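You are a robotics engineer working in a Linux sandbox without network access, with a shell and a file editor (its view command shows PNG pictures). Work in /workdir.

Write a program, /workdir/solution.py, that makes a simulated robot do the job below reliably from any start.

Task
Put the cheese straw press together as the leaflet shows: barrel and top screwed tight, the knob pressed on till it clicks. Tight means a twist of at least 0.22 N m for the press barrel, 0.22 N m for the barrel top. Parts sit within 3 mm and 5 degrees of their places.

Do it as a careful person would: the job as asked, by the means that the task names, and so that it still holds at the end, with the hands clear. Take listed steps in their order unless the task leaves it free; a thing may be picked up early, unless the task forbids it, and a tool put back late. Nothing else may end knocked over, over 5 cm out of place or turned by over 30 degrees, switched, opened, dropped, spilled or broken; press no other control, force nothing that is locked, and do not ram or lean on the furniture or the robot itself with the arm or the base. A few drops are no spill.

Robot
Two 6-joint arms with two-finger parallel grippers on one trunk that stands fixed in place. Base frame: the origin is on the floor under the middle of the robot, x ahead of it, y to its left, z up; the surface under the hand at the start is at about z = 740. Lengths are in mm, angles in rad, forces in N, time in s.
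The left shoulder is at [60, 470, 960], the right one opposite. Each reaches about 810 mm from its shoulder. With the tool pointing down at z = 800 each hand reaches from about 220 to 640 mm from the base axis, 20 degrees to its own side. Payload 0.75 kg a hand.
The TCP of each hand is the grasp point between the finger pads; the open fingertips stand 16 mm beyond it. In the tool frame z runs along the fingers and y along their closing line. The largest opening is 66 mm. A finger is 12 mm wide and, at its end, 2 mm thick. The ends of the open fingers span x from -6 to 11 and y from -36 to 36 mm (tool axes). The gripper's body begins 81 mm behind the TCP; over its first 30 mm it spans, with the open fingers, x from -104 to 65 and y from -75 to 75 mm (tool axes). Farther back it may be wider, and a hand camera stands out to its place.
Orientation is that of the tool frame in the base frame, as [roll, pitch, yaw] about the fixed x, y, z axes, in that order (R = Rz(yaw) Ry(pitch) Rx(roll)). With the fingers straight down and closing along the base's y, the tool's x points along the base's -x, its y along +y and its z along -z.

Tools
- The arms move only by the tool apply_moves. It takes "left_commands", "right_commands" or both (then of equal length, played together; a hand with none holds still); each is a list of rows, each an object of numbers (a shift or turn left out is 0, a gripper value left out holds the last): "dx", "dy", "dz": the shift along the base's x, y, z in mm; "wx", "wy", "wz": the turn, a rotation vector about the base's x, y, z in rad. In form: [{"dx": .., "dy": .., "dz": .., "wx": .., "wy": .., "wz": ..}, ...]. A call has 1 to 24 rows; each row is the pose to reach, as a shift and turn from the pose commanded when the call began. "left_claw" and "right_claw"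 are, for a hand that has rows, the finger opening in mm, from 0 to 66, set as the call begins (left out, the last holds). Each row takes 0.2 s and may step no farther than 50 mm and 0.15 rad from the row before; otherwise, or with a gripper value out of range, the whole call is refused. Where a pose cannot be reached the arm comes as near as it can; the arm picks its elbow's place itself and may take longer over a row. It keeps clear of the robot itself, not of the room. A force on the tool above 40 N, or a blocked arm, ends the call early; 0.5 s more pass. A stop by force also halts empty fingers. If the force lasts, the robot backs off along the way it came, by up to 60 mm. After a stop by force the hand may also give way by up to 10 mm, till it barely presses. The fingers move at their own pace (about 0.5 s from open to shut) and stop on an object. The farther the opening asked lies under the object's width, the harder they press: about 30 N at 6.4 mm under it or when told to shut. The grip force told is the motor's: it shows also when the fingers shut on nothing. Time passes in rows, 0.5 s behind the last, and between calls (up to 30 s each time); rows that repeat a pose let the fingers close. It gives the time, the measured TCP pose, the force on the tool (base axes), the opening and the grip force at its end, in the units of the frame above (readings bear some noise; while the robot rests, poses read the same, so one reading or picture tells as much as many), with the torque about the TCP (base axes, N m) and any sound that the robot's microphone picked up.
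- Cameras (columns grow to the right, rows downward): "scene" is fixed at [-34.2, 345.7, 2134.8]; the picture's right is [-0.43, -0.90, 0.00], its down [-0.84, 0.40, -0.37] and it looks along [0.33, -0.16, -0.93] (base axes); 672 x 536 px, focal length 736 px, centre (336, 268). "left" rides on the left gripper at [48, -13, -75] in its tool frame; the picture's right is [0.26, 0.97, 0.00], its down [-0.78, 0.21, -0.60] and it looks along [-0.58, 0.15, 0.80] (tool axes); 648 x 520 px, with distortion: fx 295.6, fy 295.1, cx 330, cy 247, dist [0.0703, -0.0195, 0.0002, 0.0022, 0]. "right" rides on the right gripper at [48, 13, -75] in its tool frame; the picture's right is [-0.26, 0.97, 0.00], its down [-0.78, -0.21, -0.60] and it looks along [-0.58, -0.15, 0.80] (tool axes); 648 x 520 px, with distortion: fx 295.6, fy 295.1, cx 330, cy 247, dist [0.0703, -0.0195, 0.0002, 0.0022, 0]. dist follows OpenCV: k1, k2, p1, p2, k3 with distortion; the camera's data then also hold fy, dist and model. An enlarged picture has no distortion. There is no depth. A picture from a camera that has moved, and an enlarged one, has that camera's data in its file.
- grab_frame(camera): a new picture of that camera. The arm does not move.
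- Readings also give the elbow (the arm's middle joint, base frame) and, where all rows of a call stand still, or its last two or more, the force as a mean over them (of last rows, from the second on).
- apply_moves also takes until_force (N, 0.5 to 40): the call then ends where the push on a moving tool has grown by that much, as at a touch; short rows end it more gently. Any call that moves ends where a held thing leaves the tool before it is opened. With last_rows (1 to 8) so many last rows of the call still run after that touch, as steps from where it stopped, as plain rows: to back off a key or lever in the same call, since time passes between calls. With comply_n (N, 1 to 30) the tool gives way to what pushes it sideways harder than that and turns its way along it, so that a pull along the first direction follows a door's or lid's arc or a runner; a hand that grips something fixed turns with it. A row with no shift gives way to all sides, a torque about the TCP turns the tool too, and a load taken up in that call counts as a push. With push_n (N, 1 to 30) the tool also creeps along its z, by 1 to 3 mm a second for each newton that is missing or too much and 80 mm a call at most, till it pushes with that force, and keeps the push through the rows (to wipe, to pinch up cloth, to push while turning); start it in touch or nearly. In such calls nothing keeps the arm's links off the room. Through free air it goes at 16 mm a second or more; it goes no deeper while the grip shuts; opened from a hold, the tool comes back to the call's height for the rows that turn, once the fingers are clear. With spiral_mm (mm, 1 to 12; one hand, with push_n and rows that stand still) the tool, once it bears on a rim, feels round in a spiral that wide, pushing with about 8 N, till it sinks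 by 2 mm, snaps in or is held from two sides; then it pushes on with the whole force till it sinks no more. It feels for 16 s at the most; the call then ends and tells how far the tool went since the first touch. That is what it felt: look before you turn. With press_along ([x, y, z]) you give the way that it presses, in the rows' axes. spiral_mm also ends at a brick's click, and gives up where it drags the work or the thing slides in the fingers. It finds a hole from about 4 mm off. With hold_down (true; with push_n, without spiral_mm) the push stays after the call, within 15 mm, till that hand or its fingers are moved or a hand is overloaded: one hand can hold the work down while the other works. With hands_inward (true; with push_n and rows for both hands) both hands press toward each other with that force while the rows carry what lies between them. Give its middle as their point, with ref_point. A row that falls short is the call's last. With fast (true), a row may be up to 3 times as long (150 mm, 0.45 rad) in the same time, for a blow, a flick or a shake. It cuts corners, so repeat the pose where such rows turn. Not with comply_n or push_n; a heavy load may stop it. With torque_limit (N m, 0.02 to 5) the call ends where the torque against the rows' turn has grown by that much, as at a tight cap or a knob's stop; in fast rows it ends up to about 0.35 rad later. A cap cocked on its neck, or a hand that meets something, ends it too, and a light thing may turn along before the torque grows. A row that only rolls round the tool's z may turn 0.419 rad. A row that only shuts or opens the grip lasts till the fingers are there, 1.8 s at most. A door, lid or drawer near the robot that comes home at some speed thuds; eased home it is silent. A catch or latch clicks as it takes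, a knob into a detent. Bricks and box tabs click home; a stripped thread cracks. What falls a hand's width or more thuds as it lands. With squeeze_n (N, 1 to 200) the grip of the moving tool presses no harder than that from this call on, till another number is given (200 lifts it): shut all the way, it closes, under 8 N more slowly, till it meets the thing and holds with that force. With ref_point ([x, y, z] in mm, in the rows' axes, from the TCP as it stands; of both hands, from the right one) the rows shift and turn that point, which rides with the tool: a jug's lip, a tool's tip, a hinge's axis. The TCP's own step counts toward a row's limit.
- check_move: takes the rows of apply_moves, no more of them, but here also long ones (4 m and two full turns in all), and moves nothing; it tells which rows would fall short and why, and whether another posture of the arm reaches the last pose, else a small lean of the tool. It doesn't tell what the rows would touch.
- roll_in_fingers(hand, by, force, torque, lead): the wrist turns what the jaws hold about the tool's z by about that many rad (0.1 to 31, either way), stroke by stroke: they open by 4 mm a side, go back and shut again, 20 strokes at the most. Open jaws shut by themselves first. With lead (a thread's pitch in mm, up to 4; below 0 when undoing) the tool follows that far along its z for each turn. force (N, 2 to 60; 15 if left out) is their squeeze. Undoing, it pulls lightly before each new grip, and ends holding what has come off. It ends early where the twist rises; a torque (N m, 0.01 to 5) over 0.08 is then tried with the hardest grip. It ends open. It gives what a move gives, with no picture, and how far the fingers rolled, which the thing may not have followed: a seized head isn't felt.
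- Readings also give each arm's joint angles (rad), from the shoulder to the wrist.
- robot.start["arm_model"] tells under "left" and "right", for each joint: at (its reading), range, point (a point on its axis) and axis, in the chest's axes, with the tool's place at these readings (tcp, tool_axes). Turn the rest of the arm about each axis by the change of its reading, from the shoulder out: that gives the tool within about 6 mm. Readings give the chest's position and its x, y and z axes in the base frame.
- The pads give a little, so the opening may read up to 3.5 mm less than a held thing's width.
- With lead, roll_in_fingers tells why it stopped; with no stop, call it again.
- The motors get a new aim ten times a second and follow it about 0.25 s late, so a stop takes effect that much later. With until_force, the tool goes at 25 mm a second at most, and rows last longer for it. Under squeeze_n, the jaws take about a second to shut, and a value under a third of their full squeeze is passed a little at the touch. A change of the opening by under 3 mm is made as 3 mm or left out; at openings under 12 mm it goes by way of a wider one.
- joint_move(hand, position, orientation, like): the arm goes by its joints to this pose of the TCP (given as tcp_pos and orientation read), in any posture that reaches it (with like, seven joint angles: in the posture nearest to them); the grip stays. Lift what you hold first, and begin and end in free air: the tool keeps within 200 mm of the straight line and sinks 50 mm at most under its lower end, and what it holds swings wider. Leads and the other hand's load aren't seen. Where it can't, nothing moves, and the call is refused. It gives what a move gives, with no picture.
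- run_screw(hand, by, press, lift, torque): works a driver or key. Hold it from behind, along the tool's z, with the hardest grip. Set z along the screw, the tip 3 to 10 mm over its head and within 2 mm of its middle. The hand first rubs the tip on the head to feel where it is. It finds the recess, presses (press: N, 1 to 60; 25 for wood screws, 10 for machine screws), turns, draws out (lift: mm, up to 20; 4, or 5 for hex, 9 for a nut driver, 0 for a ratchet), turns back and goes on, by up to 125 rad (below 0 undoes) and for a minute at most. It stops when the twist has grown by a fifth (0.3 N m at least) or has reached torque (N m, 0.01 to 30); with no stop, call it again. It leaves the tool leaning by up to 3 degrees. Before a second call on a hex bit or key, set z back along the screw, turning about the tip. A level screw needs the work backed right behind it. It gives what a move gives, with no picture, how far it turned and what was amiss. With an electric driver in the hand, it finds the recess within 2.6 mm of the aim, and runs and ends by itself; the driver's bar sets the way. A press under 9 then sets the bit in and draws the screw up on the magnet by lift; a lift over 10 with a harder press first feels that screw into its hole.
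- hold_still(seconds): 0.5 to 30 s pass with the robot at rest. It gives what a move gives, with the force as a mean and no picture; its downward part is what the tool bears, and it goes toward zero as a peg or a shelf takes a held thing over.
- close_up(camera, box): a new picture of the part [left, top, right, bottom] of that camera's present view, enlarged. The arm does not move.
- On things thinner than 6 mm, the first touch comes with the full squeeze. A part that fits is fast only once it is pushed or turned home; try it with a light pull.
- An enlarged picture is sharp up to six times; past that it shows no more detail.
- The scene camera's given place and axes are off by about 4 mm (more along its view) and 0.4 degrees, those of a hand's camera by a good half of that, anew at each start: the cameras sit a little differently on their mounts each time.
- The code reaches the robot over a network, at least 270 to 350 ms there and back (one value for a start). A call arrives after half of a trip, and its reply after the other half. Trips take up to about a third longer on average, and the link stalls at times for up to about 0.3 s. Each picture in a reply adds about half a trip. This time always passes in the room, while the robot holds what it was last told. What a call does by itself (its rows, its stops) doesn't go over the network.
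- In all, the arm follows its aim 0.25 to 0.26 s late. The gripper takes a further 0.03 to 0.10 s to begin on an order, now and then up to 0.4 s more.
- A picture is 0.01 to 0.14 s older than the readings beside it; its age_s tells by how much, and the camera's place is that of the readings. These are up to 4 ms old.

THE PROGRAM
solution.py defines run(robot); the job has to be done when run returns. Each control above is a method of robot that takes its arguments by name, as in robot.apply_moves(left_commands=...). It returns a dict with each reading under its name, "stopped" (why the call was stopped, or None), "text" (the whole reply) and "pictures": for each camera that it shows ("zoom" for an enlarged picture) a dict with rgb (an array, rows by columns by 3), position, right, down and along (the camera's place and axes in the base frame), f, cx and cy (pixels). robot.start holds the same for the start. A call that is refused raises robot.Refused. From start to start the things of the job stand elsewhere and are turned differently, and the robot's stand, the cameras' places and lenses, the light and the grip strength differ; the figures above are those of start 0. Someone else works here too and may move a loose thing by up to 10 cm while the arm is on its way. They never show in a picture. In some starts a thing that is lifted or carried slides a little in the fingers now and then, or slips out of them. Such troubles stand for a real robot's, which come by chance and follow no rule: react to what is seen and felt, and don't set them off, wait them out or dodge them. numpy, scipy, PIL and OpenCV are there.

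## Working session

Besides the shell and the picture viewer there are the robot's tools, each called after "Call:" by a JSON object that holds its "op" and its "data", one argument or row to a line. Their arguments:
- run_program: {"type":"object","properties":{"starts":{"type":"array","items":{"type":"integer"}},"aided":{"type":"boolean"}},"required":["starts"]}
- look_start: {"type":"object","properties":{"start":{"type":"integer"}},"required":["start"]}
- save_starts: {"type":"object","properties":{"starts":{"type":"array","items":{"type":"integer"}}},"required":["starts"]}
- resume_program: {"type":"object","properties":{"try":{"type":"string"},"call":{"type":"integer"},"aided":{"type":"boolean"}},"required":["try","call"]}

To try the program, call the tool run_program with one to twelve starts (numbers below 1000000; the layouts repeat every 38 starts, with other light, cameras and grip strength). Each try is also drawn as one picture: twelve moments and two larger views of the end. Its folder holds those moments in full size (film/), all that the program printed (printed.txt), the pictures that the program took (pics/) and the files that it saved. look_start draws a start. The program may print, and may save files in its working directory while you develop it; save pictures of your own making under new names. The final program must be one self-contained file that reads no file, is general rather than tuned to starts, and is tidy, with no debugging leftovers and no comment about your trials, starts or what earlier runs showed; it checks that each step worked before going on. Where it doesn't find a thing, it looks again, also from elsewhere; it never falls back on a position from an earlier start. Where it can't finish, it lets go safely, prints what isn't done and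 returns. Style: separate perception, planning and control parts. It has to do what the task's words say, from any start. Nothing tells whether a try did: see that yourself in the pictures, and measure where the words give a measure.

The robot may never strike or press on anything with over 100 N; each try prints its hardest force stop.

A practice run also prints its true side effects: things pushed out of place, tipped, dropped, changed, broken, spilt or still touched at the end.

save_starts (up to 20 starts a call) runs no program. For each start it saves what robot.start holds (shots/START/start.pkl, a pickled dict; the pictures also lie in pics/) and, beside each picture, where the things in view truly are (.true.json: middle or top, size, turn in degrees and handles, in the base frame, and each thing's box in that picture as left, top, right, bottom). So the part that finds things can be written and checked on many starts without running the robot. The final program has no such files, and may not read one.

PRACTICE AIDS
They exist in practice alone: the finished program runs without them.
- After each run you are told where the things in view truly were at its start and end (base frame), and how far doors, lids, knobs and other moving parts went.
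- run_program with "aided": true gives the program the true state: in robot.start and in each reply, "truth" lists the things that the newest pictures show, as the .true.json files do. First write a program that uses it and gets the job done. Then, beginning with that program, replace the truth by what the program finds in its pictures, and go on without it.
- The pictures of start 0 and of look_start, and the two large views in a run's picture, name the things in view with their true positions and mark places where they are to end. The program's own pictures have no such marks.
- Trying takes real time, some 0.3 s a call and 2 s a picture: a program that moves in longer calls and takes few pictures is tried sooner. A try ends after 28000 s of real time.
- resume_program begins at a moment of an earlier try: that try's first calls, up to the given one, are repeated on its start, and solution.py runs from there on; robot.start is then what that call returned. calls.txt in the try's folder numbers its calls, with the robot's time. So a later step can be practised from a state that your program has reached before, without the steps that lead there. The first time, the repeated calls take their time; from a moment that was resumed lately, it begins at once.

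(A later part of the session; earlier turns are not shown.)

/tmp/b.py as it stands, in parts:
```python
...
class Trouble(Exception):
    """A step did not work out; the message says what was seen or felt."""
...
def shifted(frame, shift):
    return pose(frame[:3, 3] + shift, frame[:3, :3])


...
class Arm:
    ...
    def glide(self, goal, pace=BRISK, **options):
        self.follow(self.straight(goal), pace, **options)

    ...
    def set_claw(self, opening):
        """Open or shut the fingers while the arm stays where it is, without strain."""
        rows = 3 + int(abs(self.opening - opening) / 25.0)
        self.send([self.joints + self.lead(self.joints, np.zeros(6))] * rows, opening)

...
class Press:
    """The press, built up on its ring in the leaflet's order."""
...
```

```bash
cd /workdir && cat src/60_control.py src/55_grasps.py
```

```text
# ======================================================================================
# Control: the arms
# ======================================================================================

ROW_KEYS = ("dx", "dy", "dz", "wx", "wy", "wz")
STIFFNESS = np.array([43.0, 265.0, 227.0, 10.4, 37.0, 10.4])
JOINT_SCATTER = np.array([0.001, 0.003, 0.002, 0.0015, 0.0015, 0.0015])
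AIM_DRIFT = np.array([0.6] * 3 + [0.0015] * 3)
FAST, BRISK, SLOW, CREEP = (40.0, 0.125), (22.0, 0.08), (8.0, 0.04), (2.0, 0.012)


class Arm:
    """One arm's readings and its aim, which has to lead the soft joints by their sag and friction."""

    def __init__(self, rig, hand):
        self.rig, self.hand = rig, hand
        self.nominal = Kinematics(rig.robot.start, hand)
        self.kin = Kinematics(rig.robot.start, hand)
        self.held = self.hold = self.resting = None
        self.wide = self.width = 66.0
        self.friction_trim = np.zeros(6)
        self.read(rig.robot.start)
        self.lose_aim()

    def read(self, reply):
        rough = np.array(reply[self.hand + "_joint angles"])[Kinematics.REAL_JOINTS]
        read = pose(reply[self.hand + "_tcp_pos"], from_rpy(reply[self.hand + "_orientation"]))
        weight = np.array([0.01] * 3 + [1.0] * 3)
        self.joints = rough + np.linalg.lstsq(
            np.vstack([self.nominal.jacobian(rough) * weight[:, None], np.eye(6)]),
            np.concatenate([difference(self.nominal.forward(rough), read) * weight, np.zeros(6)]), rcond=None)[0]
        self.force = np.array(reply.get(self.hand + "_mean force", reply[self.hand + "_ft_force"]))
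        self.torque = np.array(reply[self.hand + "_torque"])
        self.opening = reply[self.hand + "_opening"]
        if self.held is not None:
            self.held.frame = self.tool @ self.hold

    @property
    def tool(self):
        return self.kin.forward(self.joints)

    def body(self, joints):
        return np.vstack(arm_balls(self.kin, joints, hand_balls(self.hand, self.opening)))

    def lose_aim(self):
        """After a stop the aim is known only as far as the readings tell."""
        self.aim = self.joints + self.lead(self.joints, np.zeros(6))
        self.doubt = np.diag([12.0] * 3 + [0.03] * 3) ** 2

    def lead(self, joints, direction):
        """How far the aim has to lie ahead of joints that move in this direction."""
        load = self.kin.weight_torques(joints)
        sag = np.array([0.0, -0.005 - 0.0026 * load[1], -0.0055, -0.012 * load[3], 0.0015 - 0.011 * load[4], 0.0])
        friction = np.array([0.0025, 0.006 + 0.002 * abs(load[1]), 0.0075, 0.0028, 0.0036, 0.0028])
        return sag + (friction + self.friction_trim) * direction

    def strain(self, joints, force, point=None):
        """The further lead with which the tool pushes with a force (N) at a point."""
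        return self.kin.jacobian(joints, point)[:3].T @ np.asarray(force, float) / 1000.0 / STIFFNESS

    def send(self, aims, claw=None):
        """Play aims as rows, with more rows where a step is too long."""
        poses = [self.nominal.forward(self.aim)]
        steps = [self.aim]
        for aim in aims:
            step = difference(poses[-1], self.nominal.forward(aim))
            count = int(max(norm(step[:3]) / 47.0, norm(step[3:]) / 0.145)) + 1
            steps += list(np.linspace(steps[-1], aim, count + 1)[1:])
            poses += [self.nominal.forward(q) for q in steps[-count:]]
        options = {} if claw is None else {self.hand + "_claw": float(np.clip(claw, 0.0, 66.0))}
        for first in range(0, len(steps) - 1, 24):
            rows = [dict(zip(ROW_KEYS, map(float, difference(poses[first], p)))) for p in poses[first + 1:first + 25]]
            self.command("apply_moves", steps[first + len(rows)], **{self.hand + "_commands": rows}, **options)

    def command(self, tool, aim, **arguments):
        """Make a call that is to end at an aim, and check that it got there."""
        reply = self.rig.call(tool, **arguments)
        if reply["stopped"] or "out of reach" in reply["text"]:
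            self.lose_aim()
            if "now the measured one" in reply["text"]:
                self.aim = self.joints.copy()
            raise Trouble("the %s hand was stopped: %s" % (self.hand, reply["stopped"] or "a row fell short"))
        self.aim = aim

    def pace_path(self, path, pace):
        """Joints along a path, one for each row, gathering and losing speed gently."""
        poses = [self.nominal.forward(q) for q in path]
        steps = [difference(a, b) for a, b in zip(poses, poses[1:])]
        cost = [max(norm(s[:3]) / pace[0], norm(s[3:]) / pace[1], np.abs(b - a).max() / (1.5 * pace[1]), 1e-6)
                for s, a, b in zip(steps, path, path[1:])]
        along = np.concatenate([[0.0], np.cumsum(cost)])
        for count in itertools.count(1):
            speeds = np.minimum(1.0, np.minimum(0.5 * np.arange(1, count + 1), 0.3 * np.arange(count, 0, -1)))
            if speeds.sum() >= along[-1]:
                marks = np.cumsum(speeds) * along[-1] / speeds.sum()
                return np.array([np.interp(marks, along, column) for column in np.array(path).T]).T

    def follow(self, path, pace=FAST, claw=None, rest=2, free=True, push=None):
        """Take the joints along a path from where they are; in free air, learn from where they end."""
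        begin = self.joints
        rows = self.pace_path([begin] + list(path), pace)
        direction, turning_point, aims = np.zeros(6), begin.copy(), []
        for joints in rows:
            moved = joints - turning_point
            fresh = np.abs(moved) > 0.0015
            direction[fresh] = np.sign(moved[fresh])
            turning_point[fresh] = joints[fresh]
            aims.append(joints + self.lead(joints, direction) + (0.0 if push is None else self.strain(joints, push)))
        self.send(aims + aims[-1:] * rest, claw)
        if free and rest > 0:
            if norm((self.kin.forward(rows[-1]) - self.tool)[:3, 3]) > 8.0 and norm(self.force) > 16.0:
                raise Trouble("the %s hand has met something" % self.hand)
            self.learn(rows[-1] - self.joints, direction, np.ptp(np.vstack([begin, rows]), axis=0))

    def traverse(self, path, claw):
        """Follow a route; rows cannot be relied on where the wrist is nearly straight, so go by the joints there."""
        straight = [k for k, joints in enumerate(path[:-1]) if abs(joints[4]) < STRAIGHT_WRIST]
        if straight:
            self.follow(path[:straight[0]], claw=claw, rest=0)
            path = path[straight[0]:]
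            with contextlib.suppress(self.rig.robot.Refused):
                beyond = straight[-1] + 1 - straight[0]
                aim = path[beyond] + self.lead(path[beyond], np.sign(path[beyond] - self.joints))
                tool = self.nominal.forward(aim)
                self.command("joint_move", aim, hand=self.hand, position=tool[:3, 3].tolist(), orientation=to_rpy(tool),
                             like=np.insert(aim, 2, 0.0).tolist())
                path = path[beyond:]
        self.follow(path, claw=claw, rest=3)

    def learn(self, shortfall, direction, travel):
        """Book what the joints fell short by on the aim, and a little of it on their friction."""
        self.doubt += np.diag(AIM_DRIFT * (0.15 + min(travel.max() / 0.3, 1.0))) ** 2
        jacobian = self.nominal.jacobian(self.joints)
        inverted = np.linalg.pinv(jacobian, 1e-5)
        doubt = inverted @ self.doubt @ inverted.T
        gain = doubt @ np.linalg.inv(doubt + np.diag(np.where(travel > 0.012, JOINT_SCATTER, 4.0 * JOINT_SCATTER)) ** 2)
        self.aim = self.aim - gain @ shortfall
        self.doubt = jacobian @ (doubt - gain @ doubt) @ jacobian.T
        left_over = np.clip(shortfall - gain @ shortfall, -0.004, 0.004)
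        self.friction_trim = np.clip(self.friction_trim + 0.2 * (travel > 0.012) * direction * left_over, -0.002, 0.004)

    def joints_for(self, tool, near):
        joints = self.kin.solve(tool, near)
        if joints is None:
            raise Trouble("the place is beyond the %s hand's reach" % self.hand)
        return joints

    def straight(self, *goals):
        """Joints along straight ways from pose to pose."""
        path = [self.joints]
        for goal in goals:
            piece = straight_path(self.kin, path[-1], goal)
            if piece is None:
                raise Trouble("the %s hand cannot go straight on from here" % self.hand)
            path += piece
        return path[1:]

    def glide(self, goal, pace=BRISK, **options):
        self.follow(self.straight(goal), pace, **options)

    def line_up(self, goal, way, tolerance=0.8):
        """Come to a pose along a way, again from a little back until the readings agree with it."""
        self.follow(self.straight(shifted(goal, -12.0 * way), goal), BRISK)
        for _ in range(3):
            error = (goal - self.tool)[:3, 3]
            if norm(np.cross(error, way)) < tolerance and abs(error @ way) < 2.0:
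                break
            self.doubt += np.diag(1.5 * AIM_DRIFT) ** 2
            self.follow(self.straight(shifted(goal, -10.0 * way), goal), SLOW)

    def advance(self, goal, way, beyond=0.0, pace=SLOW):
        """Go on to a pose, aiming beyond it, where something may be in the way; tells by how much it fell short."""
        self.glide(shifted(goal, beyond * way), pace, free=False)
        return float((goal - self.tool)[:3, 3] @ way)

    def bear_down(self, goals, force):
        """Play poses, one a row, while the push downwards goes over to a force (N) as it is read."""
        joints = self.joints
        slack = self.aim - joints - self.lead(joints, np.zeros(6))
        unit_push = self.strain(joints, -UP)
        jacobian = self.kin.jacobian(joints)
        present = jacobian[2] @ slack / (jacobian[2] @ unit_push)
        wanted = present + force - self.force[2]
        aims = []
        for goal, push in zip(goals, np.linspace(present, wanted, len(goals) + 1)[1:]):
            joints = self.joints_for(shifted(goal, UP * (self.tool[2, 3] - goal[2, 3])), joints)
            aims.append(joints + self.lead(joints, np.zeros(6)) + push * unit_push)
        self.send(aims + aims[-1:] * 2)

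    def feel_in(self, goal):
        """Feel round for the way down to a pose, pressing lightly; tells whether the tool got lower."""
        for radius in (1.5, 2.5, 3.5, 4.5):
            level = shifted(goal, UP * (self.tool[2, 3] - goal[2, 3]))
            circle = [shifted(level, radius * heading(turn)) for turn in np.linspace(0.0, 2 * math.pi, 9)]
            self.follow(self.straight(*circle, level), CREEP, free=False, push=-3.0 * UP)
            if self.advance(goal, -UP, 2.0) < 3.0:
                return True
        return False

    def set_claw(self, opening):
        """Open or shut the fingers while the arm stays where it is, without strain."""
        rows = 3 + int(abs(self.opening - opening) / 25.0)
        self.send([self.joints + self.lead(self.joints, np.zeros(6))] * rows, opening)

    def grip(self, width):
        """Shut the fingers; tells whether they met something of this width."""
        self.set_claw(0.0)
        for _ in range(2):
            if self.opening > width + 1.5:
                self.set_claw(0.0)
        return width - 4.5 < self.opening < width + 2.0

    def let_go(self):
        self.held = None
        self.set_claw(self.wide)
        if self.opening < self.wide - 3.0:
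            self.set_claw(self.wide)


class Rig:
    """The link to the robot: its arms, its cameras and its microphone."""

    def __init__(self, robot):
        self.robot = robot
        self.arms = {hand: Arm(self, hand) for hand in HANDS}
        self.scene_error = np.eye(4)
        self.reply = robot.start
        self.wood = {}
        self.sounds = []

    def call(self, tool, **arguments):
        self.reply = getattr(self.robot, tool)(**arguments)
        for arm in self.arms.values():
            arm.read(self.reply)
        self.sounds += [line for line in self.reply["text"].splitlines() if line.startswith("heard")]
        return self.reply

    def camera_frame(self, camera):
        if camera == "scene":
            return picture_pose(self.robot.start["pictures"]["scene"]) @ self.scene_error
        return self.arms[camera].tool @ self.arms[camera].kin.mount

    def look(self, camera, points=None, margin=0.0):
        """A picture, enlarged to take in just these points and a margin (mm) round them."""
        lens = self.robot.start["pictures"][camera]
        if points is None:
            picture = undistorted(self.robot.grab_frame(camera=camera)["pictures"][camera])
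        else:
            box = zoom_box(lens, transform(inverse(self.camera_frame(camera)), np.atleast_2d(points)), margin)
            picture = self.robot.close_up(camera=camera, box=box)["pictures"]["zoom"]
        if camera == "scene":
            view = View(picture, camera)
            view.frame = view.read_frame @ self.scene_error
        else:
            arm = self.arms[camera]
            view = View(picture, camera, arm.nominal, arm.joints)
            place_view(view, arm.kin)
            cover_fingers(view, arm.opening)
        view.wood = self.wood.get(camera)
        return view




# ======================================================================================
# Planning: grasps, and places to set parts down
# ======================================================================================

DOWN_REACH = (290.0, 524.0)
STAND_OFF, LIFT, BERTH = 70.0, 45.0, 20.0
STANDING_LEANS, LYING_LEANS = (0.0, 0.3, 0.55, 0.8, 1.0), (0.8, 0.95, 1.1, 1.25, 1.4)
ANY_LEANS = np.arange(0.4, 2.81, 0.2)
DIE_WALL = 3.2


class Grip:
    """A part's width, and the heights on its axis at which the pads take it.

    There is one height for fitting it, some for moving it, and one for when it is upside down.
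    Its weight is at the height of its balance.
    """

    def __init__(self, width, fitting, moving, balance, upturned=None, upturned_width=None):
        self.width, self.fitting, self.moving, self.balance = width, fitting, moving, balance
        self.upturned, self.upturned_width = upturned, upturned_width or width


GRIPS = {
    "ring": Grip(58.6, 27.0, (26.0, 20.0), 18.0, 9.0),
    "die": Grip(47.6, 14.0, (11.0, 13.0), 5.0, 1.0),
    "barrel": Grip(48.2, 100.0, (55.0, 40.0, 102.0), 57.0, 11.0),
    "plunger": Grip(10.0, 130.0, (60.0, 35.0, 85.0, 115.0, 145.0), 60.0, 6.0, 40.2),
    "yoke": Grip(59.8, 9.5, (10.0, 11.5), 5.0),
    "top": Grip(58.0, 14.0, (12.0, 14.0), 10.0, 3.0),
    "collar": Grip(26.0, 15.0, (11.0, 13.5), 9.0),
    "knob": Grip(39.8, 25.0, (22.0,), 20.0, 3.0, 22.0),
}


class Aim:
    """A tool pose, the straight way (a shift) back from it, and what speaks against it.

    Once it is checked, it also has its arm, and the joints at the far end of that way.
    """

    def __init__(self, cost, tool, back, **notes):
        self.cost, self.tool, self.back, self.notes = cost, tool, back, notes
        self.arm = self.before = None


def posture_cost(joints, near):
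    return (0.3 * travel_cost(near, joints) + 0.5 * abs(joints[3]) + 0.1 * abs(joints[5])
            + 2.0 * max(0.0, 0.75 - joints[2]) + 2.0 * max(0.0, 0.6 - abs(joints[4])))


def best_aim(arm, aims, space, shun=(), margin=0.4, usable=None):
    """The cheapest aim that the arm can go to through a space, best at some distance from things to shun."""
    ranked = cheapest_first((aim.cost + posture_cost(joints, arm.joints), aim, joints) for aim in aims
                            for joints in postures(arm.kin, aim.tool, arm.joints))
    best = None
    for cost, aim, joints in ranked[:400]:
        if best is not None and cost >= best.cost:
            break
        if space.clearance([joints])[0] < margin:
            continue
        path = straight_path(arm.kin, joints, shifted(aim.tool, aim.back))
        if path is None or path[-1][2] < 0.33 or min(abs(q[4]) for q in path) < WRIST_GAP - 0.05:
            continue
        path = [joints] + path[::-2]
        if space.clearance(path).min() < margin or (usable is not None and not usable(aim)):
            continue
        if shun:
            cost += 0.3 * max(0.0, 12.0 - space.clearance(path, shun).min())
        if best is None or cost < best.cost:
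            best = Aim(cost, aim.tool, aim.back, **aim.notes)
            best.arm, best.before = arm, path[1]
    return best


def squared_frame(part, kin):
    """The part's pose, spun so that its y axis is level, or the other way up if it is alike both ways."""
    frame = part.turned_over if part.name in ("collar", "yoke") and part.tilt > math.pi / 2.0 else part.frame
    if part.shape.wings is not None:
        return frame
    axis = frame[:3, 2]
    if abs(axis[2]) > 0.94:
        turn = rot_z(bearing(kin, part.middle)) @ rot_y(math.pi * (axis[2] < 0.0))
        return pose(frame[:3, 3], turn_onto(turn[:, 2], axis) @ turn)
    return pose(frame[:3, 3], rot_z(math.atan2(axis[1], axis[0])) @ rot_y(math.acos(axis[2])))


def grasp_aims(part, kin, leans, heights, width, turns=None):
    """Ways to close the fingers across a part's axis, leaning by so much from straight along it."""
    frames = [squared_frame(part, kin)]
    if part.name == "collar" and abs(frames[0][2, 2]) < 0.5:
        frames.append(Part(part.shape, frames[0]).turned_over)
    if turns is None:
        turns = (np.radians([0, 20, -20, 40, -40, 180, 160, 200, 140, 220]) if part.shape.wings is not None
                 else np.radians(np.arange(0, 360, 15)))
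    for frame, lean, height, turn, roll in itertools.product(frames, leans, heights, turns, (0.0, math.pi)):
        axes = tool_axes(turn, lean, roll)
        local = pose(UP * height - axes @ PAD, axes)
        tool = frame @ local
        if tool[2, 2] < -0.25 and (roll == 0.0 or abs(math.sin(lean)) > 0.01):
            slope = abs(frame[2, 2])
            cost = (2.5 * slope * abs(math.sin(lean)) + 5.0 * abs(tool[2, 1]) + 0.5 * (1.0 + tool[2, 2])
                    + 0.03 * (1.0 - slope) * abs(height - GRIPS[part.name].balance) + 0.2 * heights.index(height)
                    + (part.shape.wings is not None) * abs(math.sin(turn)))
            yield Aim(cost, tool, -STAND_OFF * tool[:3, 2], hold=inverse(local), height=height, width=width,
                      kind=(lean, height, roll))


def skewed(aims):
    """Grasps of a lying part, also spun a little about the vertical; the closing fingers swing the part along."""
    for aim in aims:
        pad = transform(aim.tool, PAD)
        for spin in (0.0, 0.2, -0.2, 0.4, -0.4) if abs(aim.tool[2, 1]) < 0.55 else (0.0,):
            tool = pose(pad, rot_z(spin)) @ shifted(aim.tool, -pad)
            yield Aim(aim.cost + 4.0 * abs(spin), tool, rot_z(spin) @ aim.back, **aim.notes)


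def opening_for(width):
    return min(66.0, width + 16.0)


def upright_tool(tool, hold, place):
    """The tool pose, as like a given one as can be, that has the held part upright with its foot at a place."""
    axes = turn_onto(tool[:3, :3] @ hold[:3, 2], UP) @ tool[:3, :3]
    return pose(place - axes @ hold[:3, 3], axes)


def placing_aims(kin, hold, place, back, cost=0.0, count=16):
    """The ways, spun about the vertical, to have a held part upright with its foot at a place."""
    closing = hold[1, :3]
    first = bearing(kin, place) + math.pi / 2.0 - math.atan2(closing[1], closing[0])
    for spin in first + np.arange(count) * 2.0 * math.pi / count:
        yield Aim(cost, pose(place, rot_z(spin)) @ inverse(hold), back, place=place)


def level_reach(kin, points):
    return np.linalg.norm((points - kin.shoulder)[..., :2], axis=-1)


def free_spots(world, part, kin, others, farthest=DOWN_REACH[1]):
    """Flat and free places for a part, best where a hand can take it from above, and what speaks against each."""
    spots = table_grid(TABLE_Z, np.maximum(world.table_low + [55.0, 120.0], [285.0, -450.0]),
                       (620.0, world.table_high[1] - 150.0), 18.0).reshape(-1, 3)
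    edge = world.board_gap(spots)
    spots[edge < 0.0, 2] += BOARD_SIZE[2]
    reach = level_reach(kin, spots)
    room = np.min([other.distance(spots + height * UP) - 35.0 * (other.rims[:, 2].max() > TABLE_Z + 90.0)
                   for other in others for height in (8.0, 40.0)] + [world.leaflet.distance(spots + 20.0 * UP) - 40.0], axis=0)
    room -= part.shape.span
    good = (reach > DOWN_REACH[0]) & (reach < farthest) & (np.abs(edge) > part.shape.radius + 14.0) & (room > 28.0)
    cost = (0.003 * np.linalg.norm(spots - part.middle, axis=1) + 0.03 * np.maximum(0.0, 70.0 - room)
            + 0.02 * np.maximum(0.0, 60.0 - np.abs(edge)) + 0.5 * (edge < 0.0)
            + 0.008 * np.maximum(0.0, world.table_low[0] + 130.0 - spots[:, 0])
            + 0.02 * np.maximum(0.0, reach - DOWN_REACH[1]))
    return cheapest_first(zip(cost[good], spots[good]))


def cheapest_first(entries):
    return sorted(entries, key=lambda entry: entry[0])


def plan_standing(arm, hold, spots, space, shun=()):
    """How an arm can stand a part, held in this way, on one of some spots, and draw its fingers back."""
    def can_leave(aim):
        back = postures(arm.kin, shifted(aim.tool, -45.0 * aim.tool[:3, 2]), arm.joints)
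        return bool(back) and space.clearance(back[:1])[0] > 0.0

    longest = 595.0 + arm.kin.HAND * math.hypot(hold[2, 0], hold[2, 1])
    spots = [entry for entry in spots if level_reach(arm.kin, entry[1]) < longest]
    spots = spots[:24] + spots[24::len(spots) // 32 + 1]
    for first in range(0, len(spots), 8):
        aims = [aim for cost, spot in spots[first:first + 8] for aim in placing_aims(arm.kin, hold, spot, LIFT * UP, cost, 12)]
        best = best_aim(arm, aims, space, shun, usable=can_leave)
        if best is not None:
            return best
    return None


def laying_aims(world, part, hold, spots, others):
    """Ways to put a held part on its side, or else upside down, flat and clear of others over some spots."""
    shape, roll = part.shape, rot_z(-math.atan2(hold[2, 1], hold[2, 0]))
    for tilt, turn in itertools.product((shape.lying, math.pi), np.arange(16) * math.pi / 8.0):
        axes = rot_z(turn) @ rot_y(tilt) @ roll
        for cost, spot in spots[::len(spots) // 30 + 1] if axes[2] @ hold[2, :3] < -0.25 else ():
            foot = spot - axes[:, 2] * GRIPS[part.name].balance
            laid = Part(shape, pose([foot[0], foot[1], spot[2] - (shape.rims @ axes[2]).min()], axes))
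            rims = laid.rims[::3]
            room = min(other.distance(rims).min() for other in [*others, world.leaflet])
            edge = world.board_gap(rims) * math.copysign(1.0, world.board_gap(spot))
            if room > 25.0 and edge.min() > 6.0 and world.on_table(rims, 45.0).all():
                yield Aim(0.5 * cost + 0.03 * max(0.0, 70.0 - room) + 5.0 * (tilt == math.pi),
                          laid.frame @ inverse(hold), LIFT * UP, laid=laid)


def holder_aims(kin, site, stances):
    """Ways for a hand to hold the press from the side, at some tilts and heights over a site, the first ones best."""
    for swing, (rank, (tilt, height)) in itertools.product(np.linspace(-0.9, 0.9, 13), enumerate(stances)):
        axes = tool_axes(bearing(kin, site) + swing, tilt)
        yield Aim(abs(swing) + 0.15 * rank, pose(site + height * UP - axes @ PAD, axes), -STAND_OFF * axes[:, 2], height=height)


def pinching_aims(die):
    """Ways to take a tilted die by the highest part of its wall, the fingers leaning a little from its axis."""
    highest = math.atan2(die.frame[2, 1], die.frame[2, 0])
    for spin, lean, skew, side in itertools.product((0.0, 0.4, -0.4), (0.0, 0.4, -0.4), (0.0, 0.25, -0.25), (1.0, -1.0)):
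        axes = tool_axes(highest + spin + side * math.pi / 2.0, lean) @ rotation([skew, 0.0, 0.0])
        pad = (die.shape.radius - DIE_WALL / 2.0) * heading(highest + spin) + (12.0 + 3.0 * abs(lean)) * UP
        tool = die.frame @ pose(pad - axes @ PAD, axes)
        yield Aim(2.0 * abs(spin) + 3.0 * abs(lean) + 8.0 * abs(skew), tool, -STAND_OFF * tool[:3, 2],
                  hold=inverse(tool) @ die.frame, width=DIE_WALL)


def taking_aims(frame, giving_tool, grip):
    """Ways to take a part by its top from a hand that holds its foot, with the fingers crosswise."""
    closing = frame[:3, :3].T @ giving_tool[:3, 1]
    for turn in math.atan2(closing[1], closing[0]) + np.array([0.0, math.pi]):
        local = pose(UP * grip.fitting - tool_axes(turn) @ PAD, tool_axes(turn))
        yield Aim(0.0, frame @ local, STAND_OFF * frame[:3, 2], hold=inverse(local), height=grip.fitting, width=grip.width)


def giving_aims(hold, taker):
    """Ways to hold a part out in the air between the arms, its top towards the taker."""
    for x, z, side, spin in itertools.product((370.0, 300.0, 440.0), (1050.0, 1130.0), (0.0, 0.4, -0.4), range(12)):
        axis = heading(side + math.copysign(math.pi / 2.0, taker.kin.shoulder[1]))
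        frame = pose([x, 0.0, z], turn_onto(UP, axis) @ rot_z(spin * math.pi / 6.0))
        tool = frame @ inverse(hold)
        yield Aim(abs(side) + abs(x - 370.0) / 300.0 + (z - 1050.0) / 300.0, tool, -STAND_OFF * tool[:3, 2], frame=frame)
```

```bash
cd /workdir && cat dev/live.py; cat solution.py
```

```text
"""Dev harness: src + cached calibration + comparisons with truth."""
import sys,glob,pickle,time,os,traceback
for _f in sorted(glob.glob('/workdir/src/*.py')): exec(compile(open(_f).read(),_f,'exec'))
np.set_printoptions(precision=1,suppress=True,linewidth=220)
_run=run; _print=print; TR={}; ST={}; CACHE=True
_log=open('log.txt','w',buffering=1) if '/runs/' in os.getcwd() else sys.stdout
def log(*a): _print('%4.0f #%d'%(ST.get('t',0),ST.get('n',0)),*a,file=_log)
def print(*a):
    if _log is sys.stdout: return _print(*a)
    log('>>>',*a)
    if 'is in place' not in str(a[0]): _print('%4.0f'%ST.get('t',0),*[str(x).replace('; the commanded pose is now the measured one','') for x in a])
def key(S): return '%.1f_%.1f'%(S['left_tcp_pos'][0],S['pictures']['scene']['position'][0])
class Spy:
    def __init__(s,r): s.r=r; s.start=r.start; s.Refused=r.Refused
    def __getattr__(s,n):
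        f=getattr(s.r,n)
        def g(**k):
            if n=='joint_move': log('  joint_move',k['hand'],np.array(k['like']))
            try: r=f(**k)
            except s.Refused as e: print('REFUSED',n,e); raise
            ST['n']=ST.get('n',0)+1; ST['t']=r.get('time',ST.get('t',0))
            if 'truth' in r and r['pictures']: ST['now']={t['name'].split()[-1]:t for t in r['truth']}; TR.update(ST['now'])
            ex=[l for l in r['text'].split('\n') if l.startswith('heard') or 'out of reach' in l]
            if ex or r.get('stopped'): log('   !!',ex,(r.get('stopped') or '')[:70],r.get('left_tcp_pos'),r.get('right_tcp_pos'))
            return r
        return g
def vs(part):
    t=ST.get('now',{}).get(part.name)
    if t is None: return ''
    return 'err %s tilt %.1f/%s'%(part.middle-t['centre'],math.degrees(part.tilt),t['tilt'])
def snap(tag,fit):
    if not fit.views: return
    v=fit.views[0]; im=v.rgb.copy(); P,T,W=outline(v,fit.part,fit.part.shape.size/20,fit.screens)
    for x in v.project(P)+fit.slips[0]: cv2.circle(im,tuple((x*16).round().astype(int)),14,(0,255,0),-1,cv2.LINE_AA,4)
    cv2.imwrite('f%03d_%s_%s.jpg'%(ST.get('n',0),tag,fit.part.name),im[...,::-1])
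def _vstate(v):
    d=dict(v.__dict__,_shades={},_grain={}); d['rgb']=cv2.imencode('.jpg',v.rgb,[1,97,cv2.IMWRITE_JPEG_SAMPLING_FACTOR,cv2.IMWRITE_JPEG_SAMPLING_FACTOR_444])[1]; return d
def _vset(v,d): v.__dict__.update(d); v.rgb=cv2.imdecode(d['rgb'],1)
View.__getstate__=_vstate; View.__setstate__=_vset
def _shape(n): return SHAPES[n]
Shape.__reduce__=lambda s:(_shape,(s.name,))
def keep(name,a,k):
    os.makedirs('fits',exist_ok=True); nm=a[0].name if hasattr(a[0],'name') else 'x'
    pickle.dump((name,a,k,ST.get('now') if name!='find' else TR),open('fits/%03d_%s_%s.pkl'%(ST.get('n',0),name,nm),'wb'))
def wrapf(name):
    f=globals()[name]
    def g(*a,**k):
        if _log is not sys.stdout: keep(name,a,k)
        t=time.process_time(); r=f(*a,**k)
        if _log is sys.stdout: return r
        if r is None: log(name,a[0].name,'None',ST.get('now',{}).get(a[0].name,{}).get('centre'),a[0].middle)
        else: log(name,r.part.name,'%.2f/%.2f'%(r.score,merit(r)),r.part.frame[:3,3],vs(r.part),'%.1fs'%(time.process_time()-t)); snap(name,r)
        return r
    globals()[name]=g
for _n in ('refit','fit_upright','fit_on_axis','fit_held'): wrapf(_n)
_st=is_still_there
def is_still_there(part,view,screens):
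    keep('still',(part,view,screens),{}); fit=Fit(part,[view],pose_spread(2.0,0.05,0.05),screens).settle(ROUGH_REACHES[4:]); r=_st(part,view,screens)
    log('  still',part.name,r,'%.2f'%merit(fit),fit.part.at(part.shape.bulk)-part.at(part.shape.bulk)); return r
_fp=find_parts
def find_parts(names,views,world,area=None):
    if _log is not sys.stdout and ST.setdefault('finds',0)<3: ST['finds']+=1; keep('find',(names,views,world,area),{})
    r=_fp(names,views,world,area); log('find',names,' '.join('%s %.2f %s %.0f;'%(n,merit(f),f.part.middle.round(),math.degrees(f.part.tilt)) for n,f in r.items())); return r
def wrapm(cls,name,after=None,before=None):
    f=getattr(cls,name)
    def g(s,*a,**k):
        if before: before(s,*a)
        t=time.process_time(); r=f(s,*a,**k)
        if after: after(s,r,time.process_time()-t,*a)
        return r
    setattr(cls,name,g)
def state(a): return 'F %s Mz %.2f op %.1f'%(a.force,a.torque[2],a.opening)
wrapm(Arm,'line_up',lambda s,r,t,goal,*a:log('  line_up',s.hand,(s.tool-goal)[:3,3],state(s)))
wrapm(Arm,'advance',lambda s,r,t,goal,*a:log('  advance',s.hand,'z %.0f'%goal[2,3],(s.tool-goal)[:3,3],np.array(a[1:2]),state(s)))
wrapm(Arm,'grip',lambda s,r,t,w:log('  grip',s.hand,r,s.opening,w,'N',s.rig.reply[s.hand+'_finger_force']))
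wrapm(Arm,'feel_in',lambda s,r,t,w:log('  feel_in',r))
wrapm(Press,'twist',lambda s,r,t,tool,a,b,p:log('  twist %.1f push %.0f -> %.2f'%(b,p,r),'cal %.3f nom %.3f'%(-s.arm.torque@s.arm.tool[:3,2],-s.arm.torque@s.arm.nominal.forward(s.arm.joints)[:3,2]),(s.arm.tool-tool)[:3,3],state(s.arm)))
wrapm(Press,'push_home',lambda s,r,t,f:log('  push_home',s.clicked))
wrapm(Cell,'measure_hold',lambda s,r,t,a:log('  hold',a.hand,transform(inverse(a.hold),PAD),'lean %.1f'%math.degrees(angle_between(a.hold[:3,2],-UP))))
def _plan(name):
    def after(s,r,t,part,*a): log(name,part.name,None if r is None else '%s %.1f %s %s'%(r.arm.hand,r.cost,np.array(r.notes['kind']),r.before),'%.1fs'%t)
    wrapm(Cell,name,after)
_plan('plan_fitting_grasp'); _plan('plan_any_grasp'); _plan('plan_moving_grasp')
for _n in ('look_closely','stand','lay_down','hand_over','shift_aside','recover'): wrapm(Cell,_n,before=lambda s,*a,_n=_n:log(_n))
def errors_of(k):
    a=inverse(k.read_stand)@k.stand; b=inverse(k.read_mount)@k.mount
    return np.r_[k.offset,a[:3,3],rotation_vector(a),b[:3,3],rotation_vector(b)]
_cal=Cell.calibrate
def _calibrate(s):
    p='/workdir/dev/cal/%s.pkl'%key(s.rig.robot.start)
    if CACHE and os.path.exists(p):
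        c=pickle.load(open(p,'rb'))
        for a in s.arms: a.kin.set_errors(c[a.hand])
        s.rig.scene_error=c['scene']; s.place_leaflet(c['page'])
    else:
        _cal(s); pickle.dump(dict({a.hand:errors_of(a.kin) for a in s.arms},scene=s.rig.scene_error,page=s.page),open(p,'wb'))
Cell.calibrate=_calibrate
def run(robot):
    try: _run(Spy(robot))
    except Exception: print(traceback.format_exc())
    import resource; print('cpu %.0f calls %d MB %d'%(time.process_time(),ST['n'],resource.getrusage(0).ru_maxrss/1024))
def _yaws():
    n=ST.get('now',{}); r,b=(n.get(k,{}) for k in('ring','barrel'))
    return 'ring %s %s rel %s tilt %s'%(r.get('centre'),r.get('yaw'),(b.get('yaw',0)-r.get('yaw',0)+180)%360-180,r.get('tilt'))
def _steady(s,part,plan):
    t=ST.get('now',{}).get(part.name); log('steady',part.name,part.middle,vs(part),_yaws())
wrapm(Press,'steady',before=_steady)
wrapm(Press,'tighten_barrel',lambda s,r,t,b:log('tighten_barrel',r,s.site,_yaws()))
wrapm(Press,'plan_steadying',lambda s,r,t,*a:log('plan_steadying',s.site,r[0],r[1].notes,r[1].before,'%.1fs'%t))
_Fit=Fit.settle
def _settle(s,*a,**k):
    r=_Fit(s,*a,**k)
    if sys._getframe(1).f_code.co_name=='steady_ring' and _log is not sys.stdout:
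        log('ring look %.2f'%r.score,'moved',r.part.middle-Part(r.part.shape,r.guess).middle,vs(r.part)); snap('side',r)
    return r
Fit.settle=_settle
_pr=plan_route
def plan_route(space,begin,end,*a):
    r=_pr(space,begin,end,*a)
    if r is None and _log is not sys.stdout:
        os.makedirs('fits',exist_ok=True); pickle.dump((space,begin,end),open('fits/%03d_route.pkl'%ST.get('n',0),'wb')); log('NO ROUTE',begin,end,space.gaps([begin]).ravel().round(),space.gaps([end]).ravel().round())
    return r
import sys; sys.path.insert(0,'/workdir/dev')
from live import *
import live
N=int(os.getcwd().split('start')[-1])
if N in (115,116):
    _sink=Press.sink
    def sink(s,tool,seat,feel):
        if s.arm.held.name=='die' and not ST.get('cocked'):
            ST['cocked']=1; arm=s.arm
            t=shifted(tool,(seat.let_go+7)*UP); p=transform(t,PAD)
            t=pose(p,rotation(t[:3,1]*0.55))@shifted(t,-p)
            arm.glide(shifted(t,12*UP)); arm.advance(t,-UP); return True
        return _sink(s,tool,seat,feel)
    Press.sink=sink
    _sr=Press.steady_ring
    def steady_ring(s,plan):
        if not ST.get('dropped'):
            ST['dropped']=1; s.arm.set_claw(66.0); s.arm.set_claw(0.0) if False else None
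            s.arm.glide(shifted(s.arm.tool,20*UP)); s.arm.set_claw(0.0)
            raise Trouble('forced drop')
        return _sr(s,plan)
    Press.steady_ring=steady_ring
```

```bash
cd /workdir && cat > solution.py <<'EOF'
import sys; sys.path.insert(0,'/workdir/dev')
from live import *
N=int(os.getcwd().split('start')[-1])
if N in (117,118):
    _sr=Press.steady_ring
    def steady_ring(s,plan):
        if not ST.get('dropped'):
            ST['dropped']=1; s.arm.set_claw(66.0)
            s.arm.glide(shifted(s.arm.tool,20*UP)); s.arm.set_claw(0.0)
            raise Trouble('forced drop')
        return _sr(s,plan)
    Press.steady_ring=steady_ring
EOF
```

```text
(no output)
```

Call:
{"op": "run_program", "data": {
  "starts": [117,118,119,120,121,122,123,124],
  "aided": true
}}

```text
start 117: the program ran to its end; ended at 1226 s after 568 calls; force stops 0; side effects: none; picture: runs/050_start117/film.png
truly, at the start (base frame, mm): press foot ring middle [410.0, 214.0, 758.0], turned -87.0 degrees; star die middle [452.0, 340.0, 746.0], turned -46.0 degrees; plunger middle [516.0, -204.0, 832.0], turned -146.0 degrees; finger yoke middle [316.0, 519.0, 755.0], turned 105.0 degrees; stop collar middle [471.0, 72.0, 749.0], turned -86.0 degrees; press barrel middle [487.0, 549.0, 805.0], turned 168.0 degrees; barrel top middle [291.0, 23.0, 757.0], turned 165.0 degrees; palm knob middle [452.0, -215.0, 765.0], turned -9.0 degrees; maple board middle [404.0, -112.0, 745.0], turned -92.0 degrees; maple board middle [385.0, 518.0, 745.0], turned -89.0 degrees; leaflet middle [766.0, 200.0, 873.0], turned -82.0 degrees
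truly, at the end (base frame, mm): press foot ring middle [384.0, 195.0, 758.0], turned 179.0 degrees; star die middle [385.0, 195.0, 759.0], turned -159.0 degrees; plunger middle [385.0, 195.0, 837.0], turned -103.0 degrees; finger yoke middle [384.0, 195.0, 858.0], turned 163.0 degrees; stop collar middle [385.0, 195.0, 889.0], turned -81.0 degrees; press barrel middle [384.0, 195.0, 820.0], turned 20.0 degrees; barrel top middle [384.0, 195.0, 871.0], turned 152.0 degrees; palm knob middle [385.0, 195.0, 923.0], turned 73.0 degrees; maple board middle [385.0, 518.0, 745.0], turned -89.0 degrees
 569 Trouble with the barrel: the barrel has slipped out of the fingers.
 653 The barrel is tight at 0.50 N m.
1071 The top is tight at 0.34 N m.
1221 The press is put together.
1226 cpu 49 calls 568 MB 242

start 118: the program ran to its end; ended at 1389 s after 654 calls; force stops 0; side effects: none; picture: runs/050_start118/film.png
truly, at the start (base frame, mm): press foot ring middle [413.0, 281.0, 758.0], turned -96.0 degrees; star die middle [487.0, 584.0, 756.0], turned 141.0 degrees; plunger middle [372.0, -275.0, 753.0], turned 161.0 degrees; finger yoke middle [523.0, 299.0, 745.0], turned 59.0 degrees; stop collar middle [476.0, -163.0, 759.0], turned -10.0 degrees; press barrel middle [297.0, 514.0, 805.0], turned -170.0 degrees; barrel top middle [315.0, -28.0, 758.0], turned 50.0 degrees; palm knob middle [506.0, 31.0, 765.0], turned 88.0 degrees; maple board middle [382.0, -25.0, 745.0], turned -101.0 degrees; leaflet middle [744.0, 226.0, 873.0], turned -94.0 degrees
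truly, at the end (base frame, mm): press foot ring middle [365.0, 201.0, 758.0], turned 154.0 degrees; star die middle [364.0, 201.0, 759.0], turned -21.0 degrees; finger yoke middle [365.0, 201.0, 858.0], turned -34.0 degrees; stop collar middle [365.0, 201.0, 889.0], turned 39.0 degrees; press barrel middle [365.0, 201.0, 820.0], turned 32.0 degrees; barrel top middle [365.0, 201.0, 871.0], turned 44.0 degrees; palm knob middle [364.0, 201.0, 923.0], turned -61.0 degrees; maple board middle [432.0, 548.0, 745.0], turned -86.0 degrees
 324 Trouble with the barrel: the left hand was stopped: stopped in row 6 (left hand): the held thing left the tool.
 626 Trouble with the barrel: the barrel has slipped out of the fingers.
 721 The barrel is tight at 0.35 N m.
1187 The top is tight at 0.56 N m.
1384 The press is put together.
1389 cpu 60 calls 654 MB 241

start 119: the program ran to its end; ended at 1376 s after 646 calls; force stops 0; side effects: none; picture: runs/050_start119/film.png
truly, at the start (base frame, mm): press foot ring middle [390.0, 113.0, 758.0], turned -111.0 degrees; star die middle [514.0, 196.0, 746.0], turned 17.0 degrees; plunger middle [346.0, -58.0, 832.0], turned -40.0 degrees; finger yoke middle [464.0, 507.0, 755.0], turned -135.0 degrees; stop collar middle [497.0, -130.0, 759.0], turned 141.0 degrees; press barrel middle [363.0, 323.0, 805.0], turned -86.0 degrees; barrel top middle [291.0, 104.0, 748.0], turned -63.0 degrees; palm knob middle [441.0, 62.0, 755.0], turned -91.0 degrees; maple board middle [388.0, -138.0, 745.0], turned -97.0 degrees; maple board middle [387.0, 444.0, 745.0], turned -85.0 degrees; leaflet middle [708.0, 160.0, 873.0], turned -84.0 degrees
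truly, at the end (base frame, mm): press foot ring middle [367.0, 107.0, 758.0], turned 177.0 degrees; star die middle [367.0, 107.0, 759.0], turned -72.0 degrees; plunger middle [367.0, 107.0, 837.0], turned -28.0 degrees; finger yoke middle [368.0, 106.0, 858.0], turned 153.0 degrees; stop collar middle [367.0, 107.0, 889.0], turned -12.0 degrees; press barrel middle [367.0, 107.0, 820.0], turned 174.0 degrees; barrel top middle [367.0, 107.0, 871.0], turned -60.0 degrees; palm knob middle [367.0, 107.0, 923.0], turned -128.0 degrees; maple board middle [387.0, 444.0, 745.0], turned -85.0 degrees
 528 Trouble with the barrel: there is no free way for the right arm.
 596 Trouble with the barrel: there is no free way for the right arm.
 681 The barrel is tight at 0.40 N m.
 828 Trouble with the top: there is no free way for the left arm.
1122 The top is tight at 0.36 N m.
1371 The press is put together.
1376 cpu 66 calls 646 MB 241

start 120: the program ran to its end; ended at 1177 s after 524 calls; force stops 0; side effects: none; picture: runs/050_start120/film.png
truly, at the start (base frame, mm): press foot ring middle [496.0, 293.0, 758.0], turned -104.0 degrees; star die middle [440.0, 498.0, 756.0], turned 133.0 degrees; plunger middle [490.0, 191.0, 822.0], turned -107.0 degrees; finger yoke middle [321.0, 659.0, 755.0], turned 7.0 degrees; stop collar middle [534.0, 86.0, 759.0], turned 91.0 degrees; press barrel middle [328.0, 396.0, 795.0], turned -73.0 degrees; barrel top middle [532.0, -36.0, 758.0], turned 45.0 degrees; palm knob middle [385.0, 224.0, 755.0], turned -39.0 degrees; maple board middle [437.0, -9.0, 745.0], turned -90.0 degrees; maple board middle [410.0, 591.0, 745.0], turned -92.0 degrees; leaflet middle [745.0, 255.0, 873.0], turned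 -96.0 degrees
truly, at the end (base frame, mm): press foot ring middle [366.0, 68.0, 768.0], turned 166.0 degrees; star die middle [365.0, 68.0, 769.0], turned 15.0 degrees; plunger middle [366.0, 68.0, 847.0], turned -125.0 degrees; finger yoke middle [366.0, 68.0, 868.0], turned -29.0 degrees; stop collar middle [366.0, 68.0, 899.0], turned 92.0 degrees; press barrel middle [366.0, 68.0, 830.0], turned -176.0 degrees; barrel top middle [366.0, 68.0, 881.0], turned -174.0 degrees; palm knob middle [366.0, 68.0, 933.0], turned -55.0 degrees; maple board middle [410.0, 591.0, 745.0], turned -92.0 degrees
 610 The barrel is tight at 0.39 N m.
1024 The top is tight at 0.35 N m.
1171 The press is put together.
1177 cpu 50 calls 524 MB 235

start 121: the program ran to its end; ended at 1387 s after 630 calls; force stops 0; side effects: none; picture: runs/050_start121/film.png
truly, at the start (base frame, mm): press foot ring middle [513.0, 159.0, 758.0], turned -95.0 degrees; star die middle [440.0, 332.0, 746.0], turned 9.0 degrees; plunger middle [616.0, -89.0, 832.0], turned 97.0 degrees; finger yoke middle [541.0, 462.0, 755.0], turned 19.0 degrees; stop collar middle [338.0, -143.0, 759.0], turned 7.0 degrees; press barrel middle [426.0, 637.0, 805.0], turned 30.0 degrees; barrel top middle [615.0, -236.0, 756.0], turned -51.0 degrees; palm knob middle [660.0, 59.0, 755.0], turned -64.0 degrees; maple board middle [478.0, -113.0, 745.0], turned -88.0 degrees
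truly, at the end (base frame, mm): press foot ring middle [435.0, 151.0, 758.0], turned -168.0 degrees; plunger middle [435.0, 151.0, 837.0], turned 151.0 degrees; finger yoke middle [435.0, 151.0, 858.0], turned -43.0 degrees; stop collar middle [436.0, 151.0, 889.0], turned 67.0 degrees; press barrel middle [435.0, 151.0, 820.0], turned -110.0 degrees; barrel top middle [435.0, 151.0, 871.0], turned 76.0 degrees; palm knob middle [435.0, 151.0, 923.0], turned -131.0 degrees; maple board middle [526.0, 526.0, 745.0], turned -91.0 degrees
 616 The barrel is tight at 0.37 N m.
1116 The top is tight at 0.43 N m.
1256 Trouble with the knob: the knob does not stay where it is seen.
1382 The press is put together.
1387 cpu 67 calls 630 MB 235

start 122: the program ran to its end; ended at 1291 s after 605 calls; force stops 0; side effects: none; picture: runs/050_start122/film.png
truly, at the start (base frame, mm): press foot ring middle [446.0, 182.0, 758.0], turned -113.0 degrees; star die middle [311.0, 80.0, 746.0], turned -104.0 degrees; plunger middle [416.0, 105.0, 772.0], turned -6.0 degrees; finger yoke middle [523.0, 488.0, 755.0], turned -139.0 degrees; stop collar middle [531.0, 113.0, 749.0], turned -157.0 degrees; press barrel middle [324.0, 397.0, 805.0], turned -34.0 degrees; barrel top middle [553.0, -32.0, 754.0], turned 77.0 degrees; palm knob middle [332.0, -225.0, 765.0], turned 53.0 degrees; maple board middle [415.0, -141.0, 745.0], turned -107.0 degrees; maple board middle [437.0, 417.0, 745.0], turned -104.0 degrees
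truly, at the end (base frame, mm): press foot ring middle [407.0, 184.0, 758.0], turned 173.0 degrees; star die middle [407.0, 184.0, 759.0], turned -162.0 degrees; plunger middle [407.0, 184.0, 837.0], turned 49.0 degrees; finger yoke middle [407.0, 184.0, 858.0], turned 141.0 degrees; stop collar middle [407.0, 184.0, 889.0], turned 98.0 degrees; press barrel middle [407.0, 184.0, 820.0], turned -136.0 degrees; barrel top middle [407.0, 184.0, 871.0], turned 148.0 degrees; palm knob middle [407.0, 184.0, 923.0], turned 53.0 degrees; maple board middle [437.0, 417.0, 745.0], turned -104.0 degrees
 288 Trouble with the die: the left hand was stopped: stopped in row 5 (left hand): the held thing left the tool.
 676 The barrel is tight at 0.40 N m.
1094 The top is tight at 0.41 N m.
1286 The press is put together.
1290 cpu 56 calls 605 MB 240

start 123: the program ran to its end; ended at 1221 s after 586 calls; force stops 0; side effects: none; picture: runs/050_start123/film.png
truly, at the start (base frame, mm): press foot ring middle [476.0, 105.0, 758.0], turned -84.0 degrees; star die middle [589.0, 375.0, 756.0], turned -62.0 degrees; plunger middle [558.0, 92.0, 822.0], turned -70.0 degrees; finger yoke middle [435.0, 609.0, 753.0], turned 144.0 degrees; stop collar middle [394.0, 61.0, 749.0], turned 72.0 degrees; press barrel middle [331.0, 253.0, 795.0], turned 42.0 degrees; barrel top middle [316.0, -240.0, 758.0], turned 149.0 degrees; palm knob middle [491.0, -265.0, 765.0], turned -30.0 degrees; maple board middle [452.0, -148.0, 745.0], turned -99.0 degrees
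truly, at the end (base frame, mm): press foot ring middle [374.0, 138.0, 758.0], turned -175.0 degrees; plunger middle [374.0, 138.0, 837.0], turned -81.0 degrees; finger yoke middle [374.0, 138.0, 858.0], turned 156.0 degrees; stop collar middle [374.0, 138.0, 889.0], turned 128.0 degrees; press barrel middle [374.0, 138.0, 820.0], turned -74.0 degrees; barrel top middle [374.0, 138.0, 871.0], turned -92.0 degrees; palm knob middle [374.0, 138.0, 923.0], turned 56.0 degrees; maple board middle [454.0, 474.0, 745.0], turned -84.0 degrees
 585 The barrel is tight at 0.43 N m.
1029 The top is tight at 0.35 N m.
1215 The press is put together.
1220 cpu 51 calls 586 MB 242

start 124: the program ran to its end; ended at 1386 s after 630 calls; force stops 0; side effects: none; picture: runs/050_start124/film.png
truly, at the start (base frame, mm): press foot ring middle [474.0, 160.0, 758.0], turned -104.0 degrees; star die middle [603.0, 199.0, 746.0], turned -48.0 degrees; plunger middle [701.0, -83.0, 753.0], turned -109.0 degrees; finger yoke middle [470.0, 621.0, 754.0], turned -76.0 degrees; stop collar middle [327.0, 121.0, 749.0], turned 138.0 degrees; press barrel middle [597.0, 564.0, 805.0], turned -107.0 degrees; barrel top middle [485.0, -208.0, 758.0], turned -151.0 degrees; palm knob middle [530.0, -123.0, 765.0], turned -123.0 degrees; maple board middle [431.0, -86.0, 745.0], turned -97.0 degrees
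truly, at the end (base frame, mm): press foot ring middle [453.0, 156.0, 758.0], turned -163.0 degrees; star die middle [452.0, 155.0, 759.0], turned -120.0 degrees; plunger middle [453.0, 156.0, 837.0], turned -4.0 degrees; finger yoke middle [453.0, 156.0, 858.0], turned 134.0 degrees; stop collar middle [453.0, 156.0, 889.0], turned -146.0 degrees; press barrel middle [453.0, 156.0, 820.0], turned 142.0 degrees; barrel top middle [453.0, 156.0, 871.0], turned 163.0 degrees; palm knob middle [453.0, 156.0, 923.0], turned -75.0 degrees; maple board middle [450.0, 491.0, 745.0], turned -91.0 degrees
 641 The barrel is tight at 0.35 N m.
 866 The yoke does not go in; trying again.
1209 The top is tight at 0.37 N m.
1380 The press is put together.
1386 cpu 64 calls 630 MB 241
```

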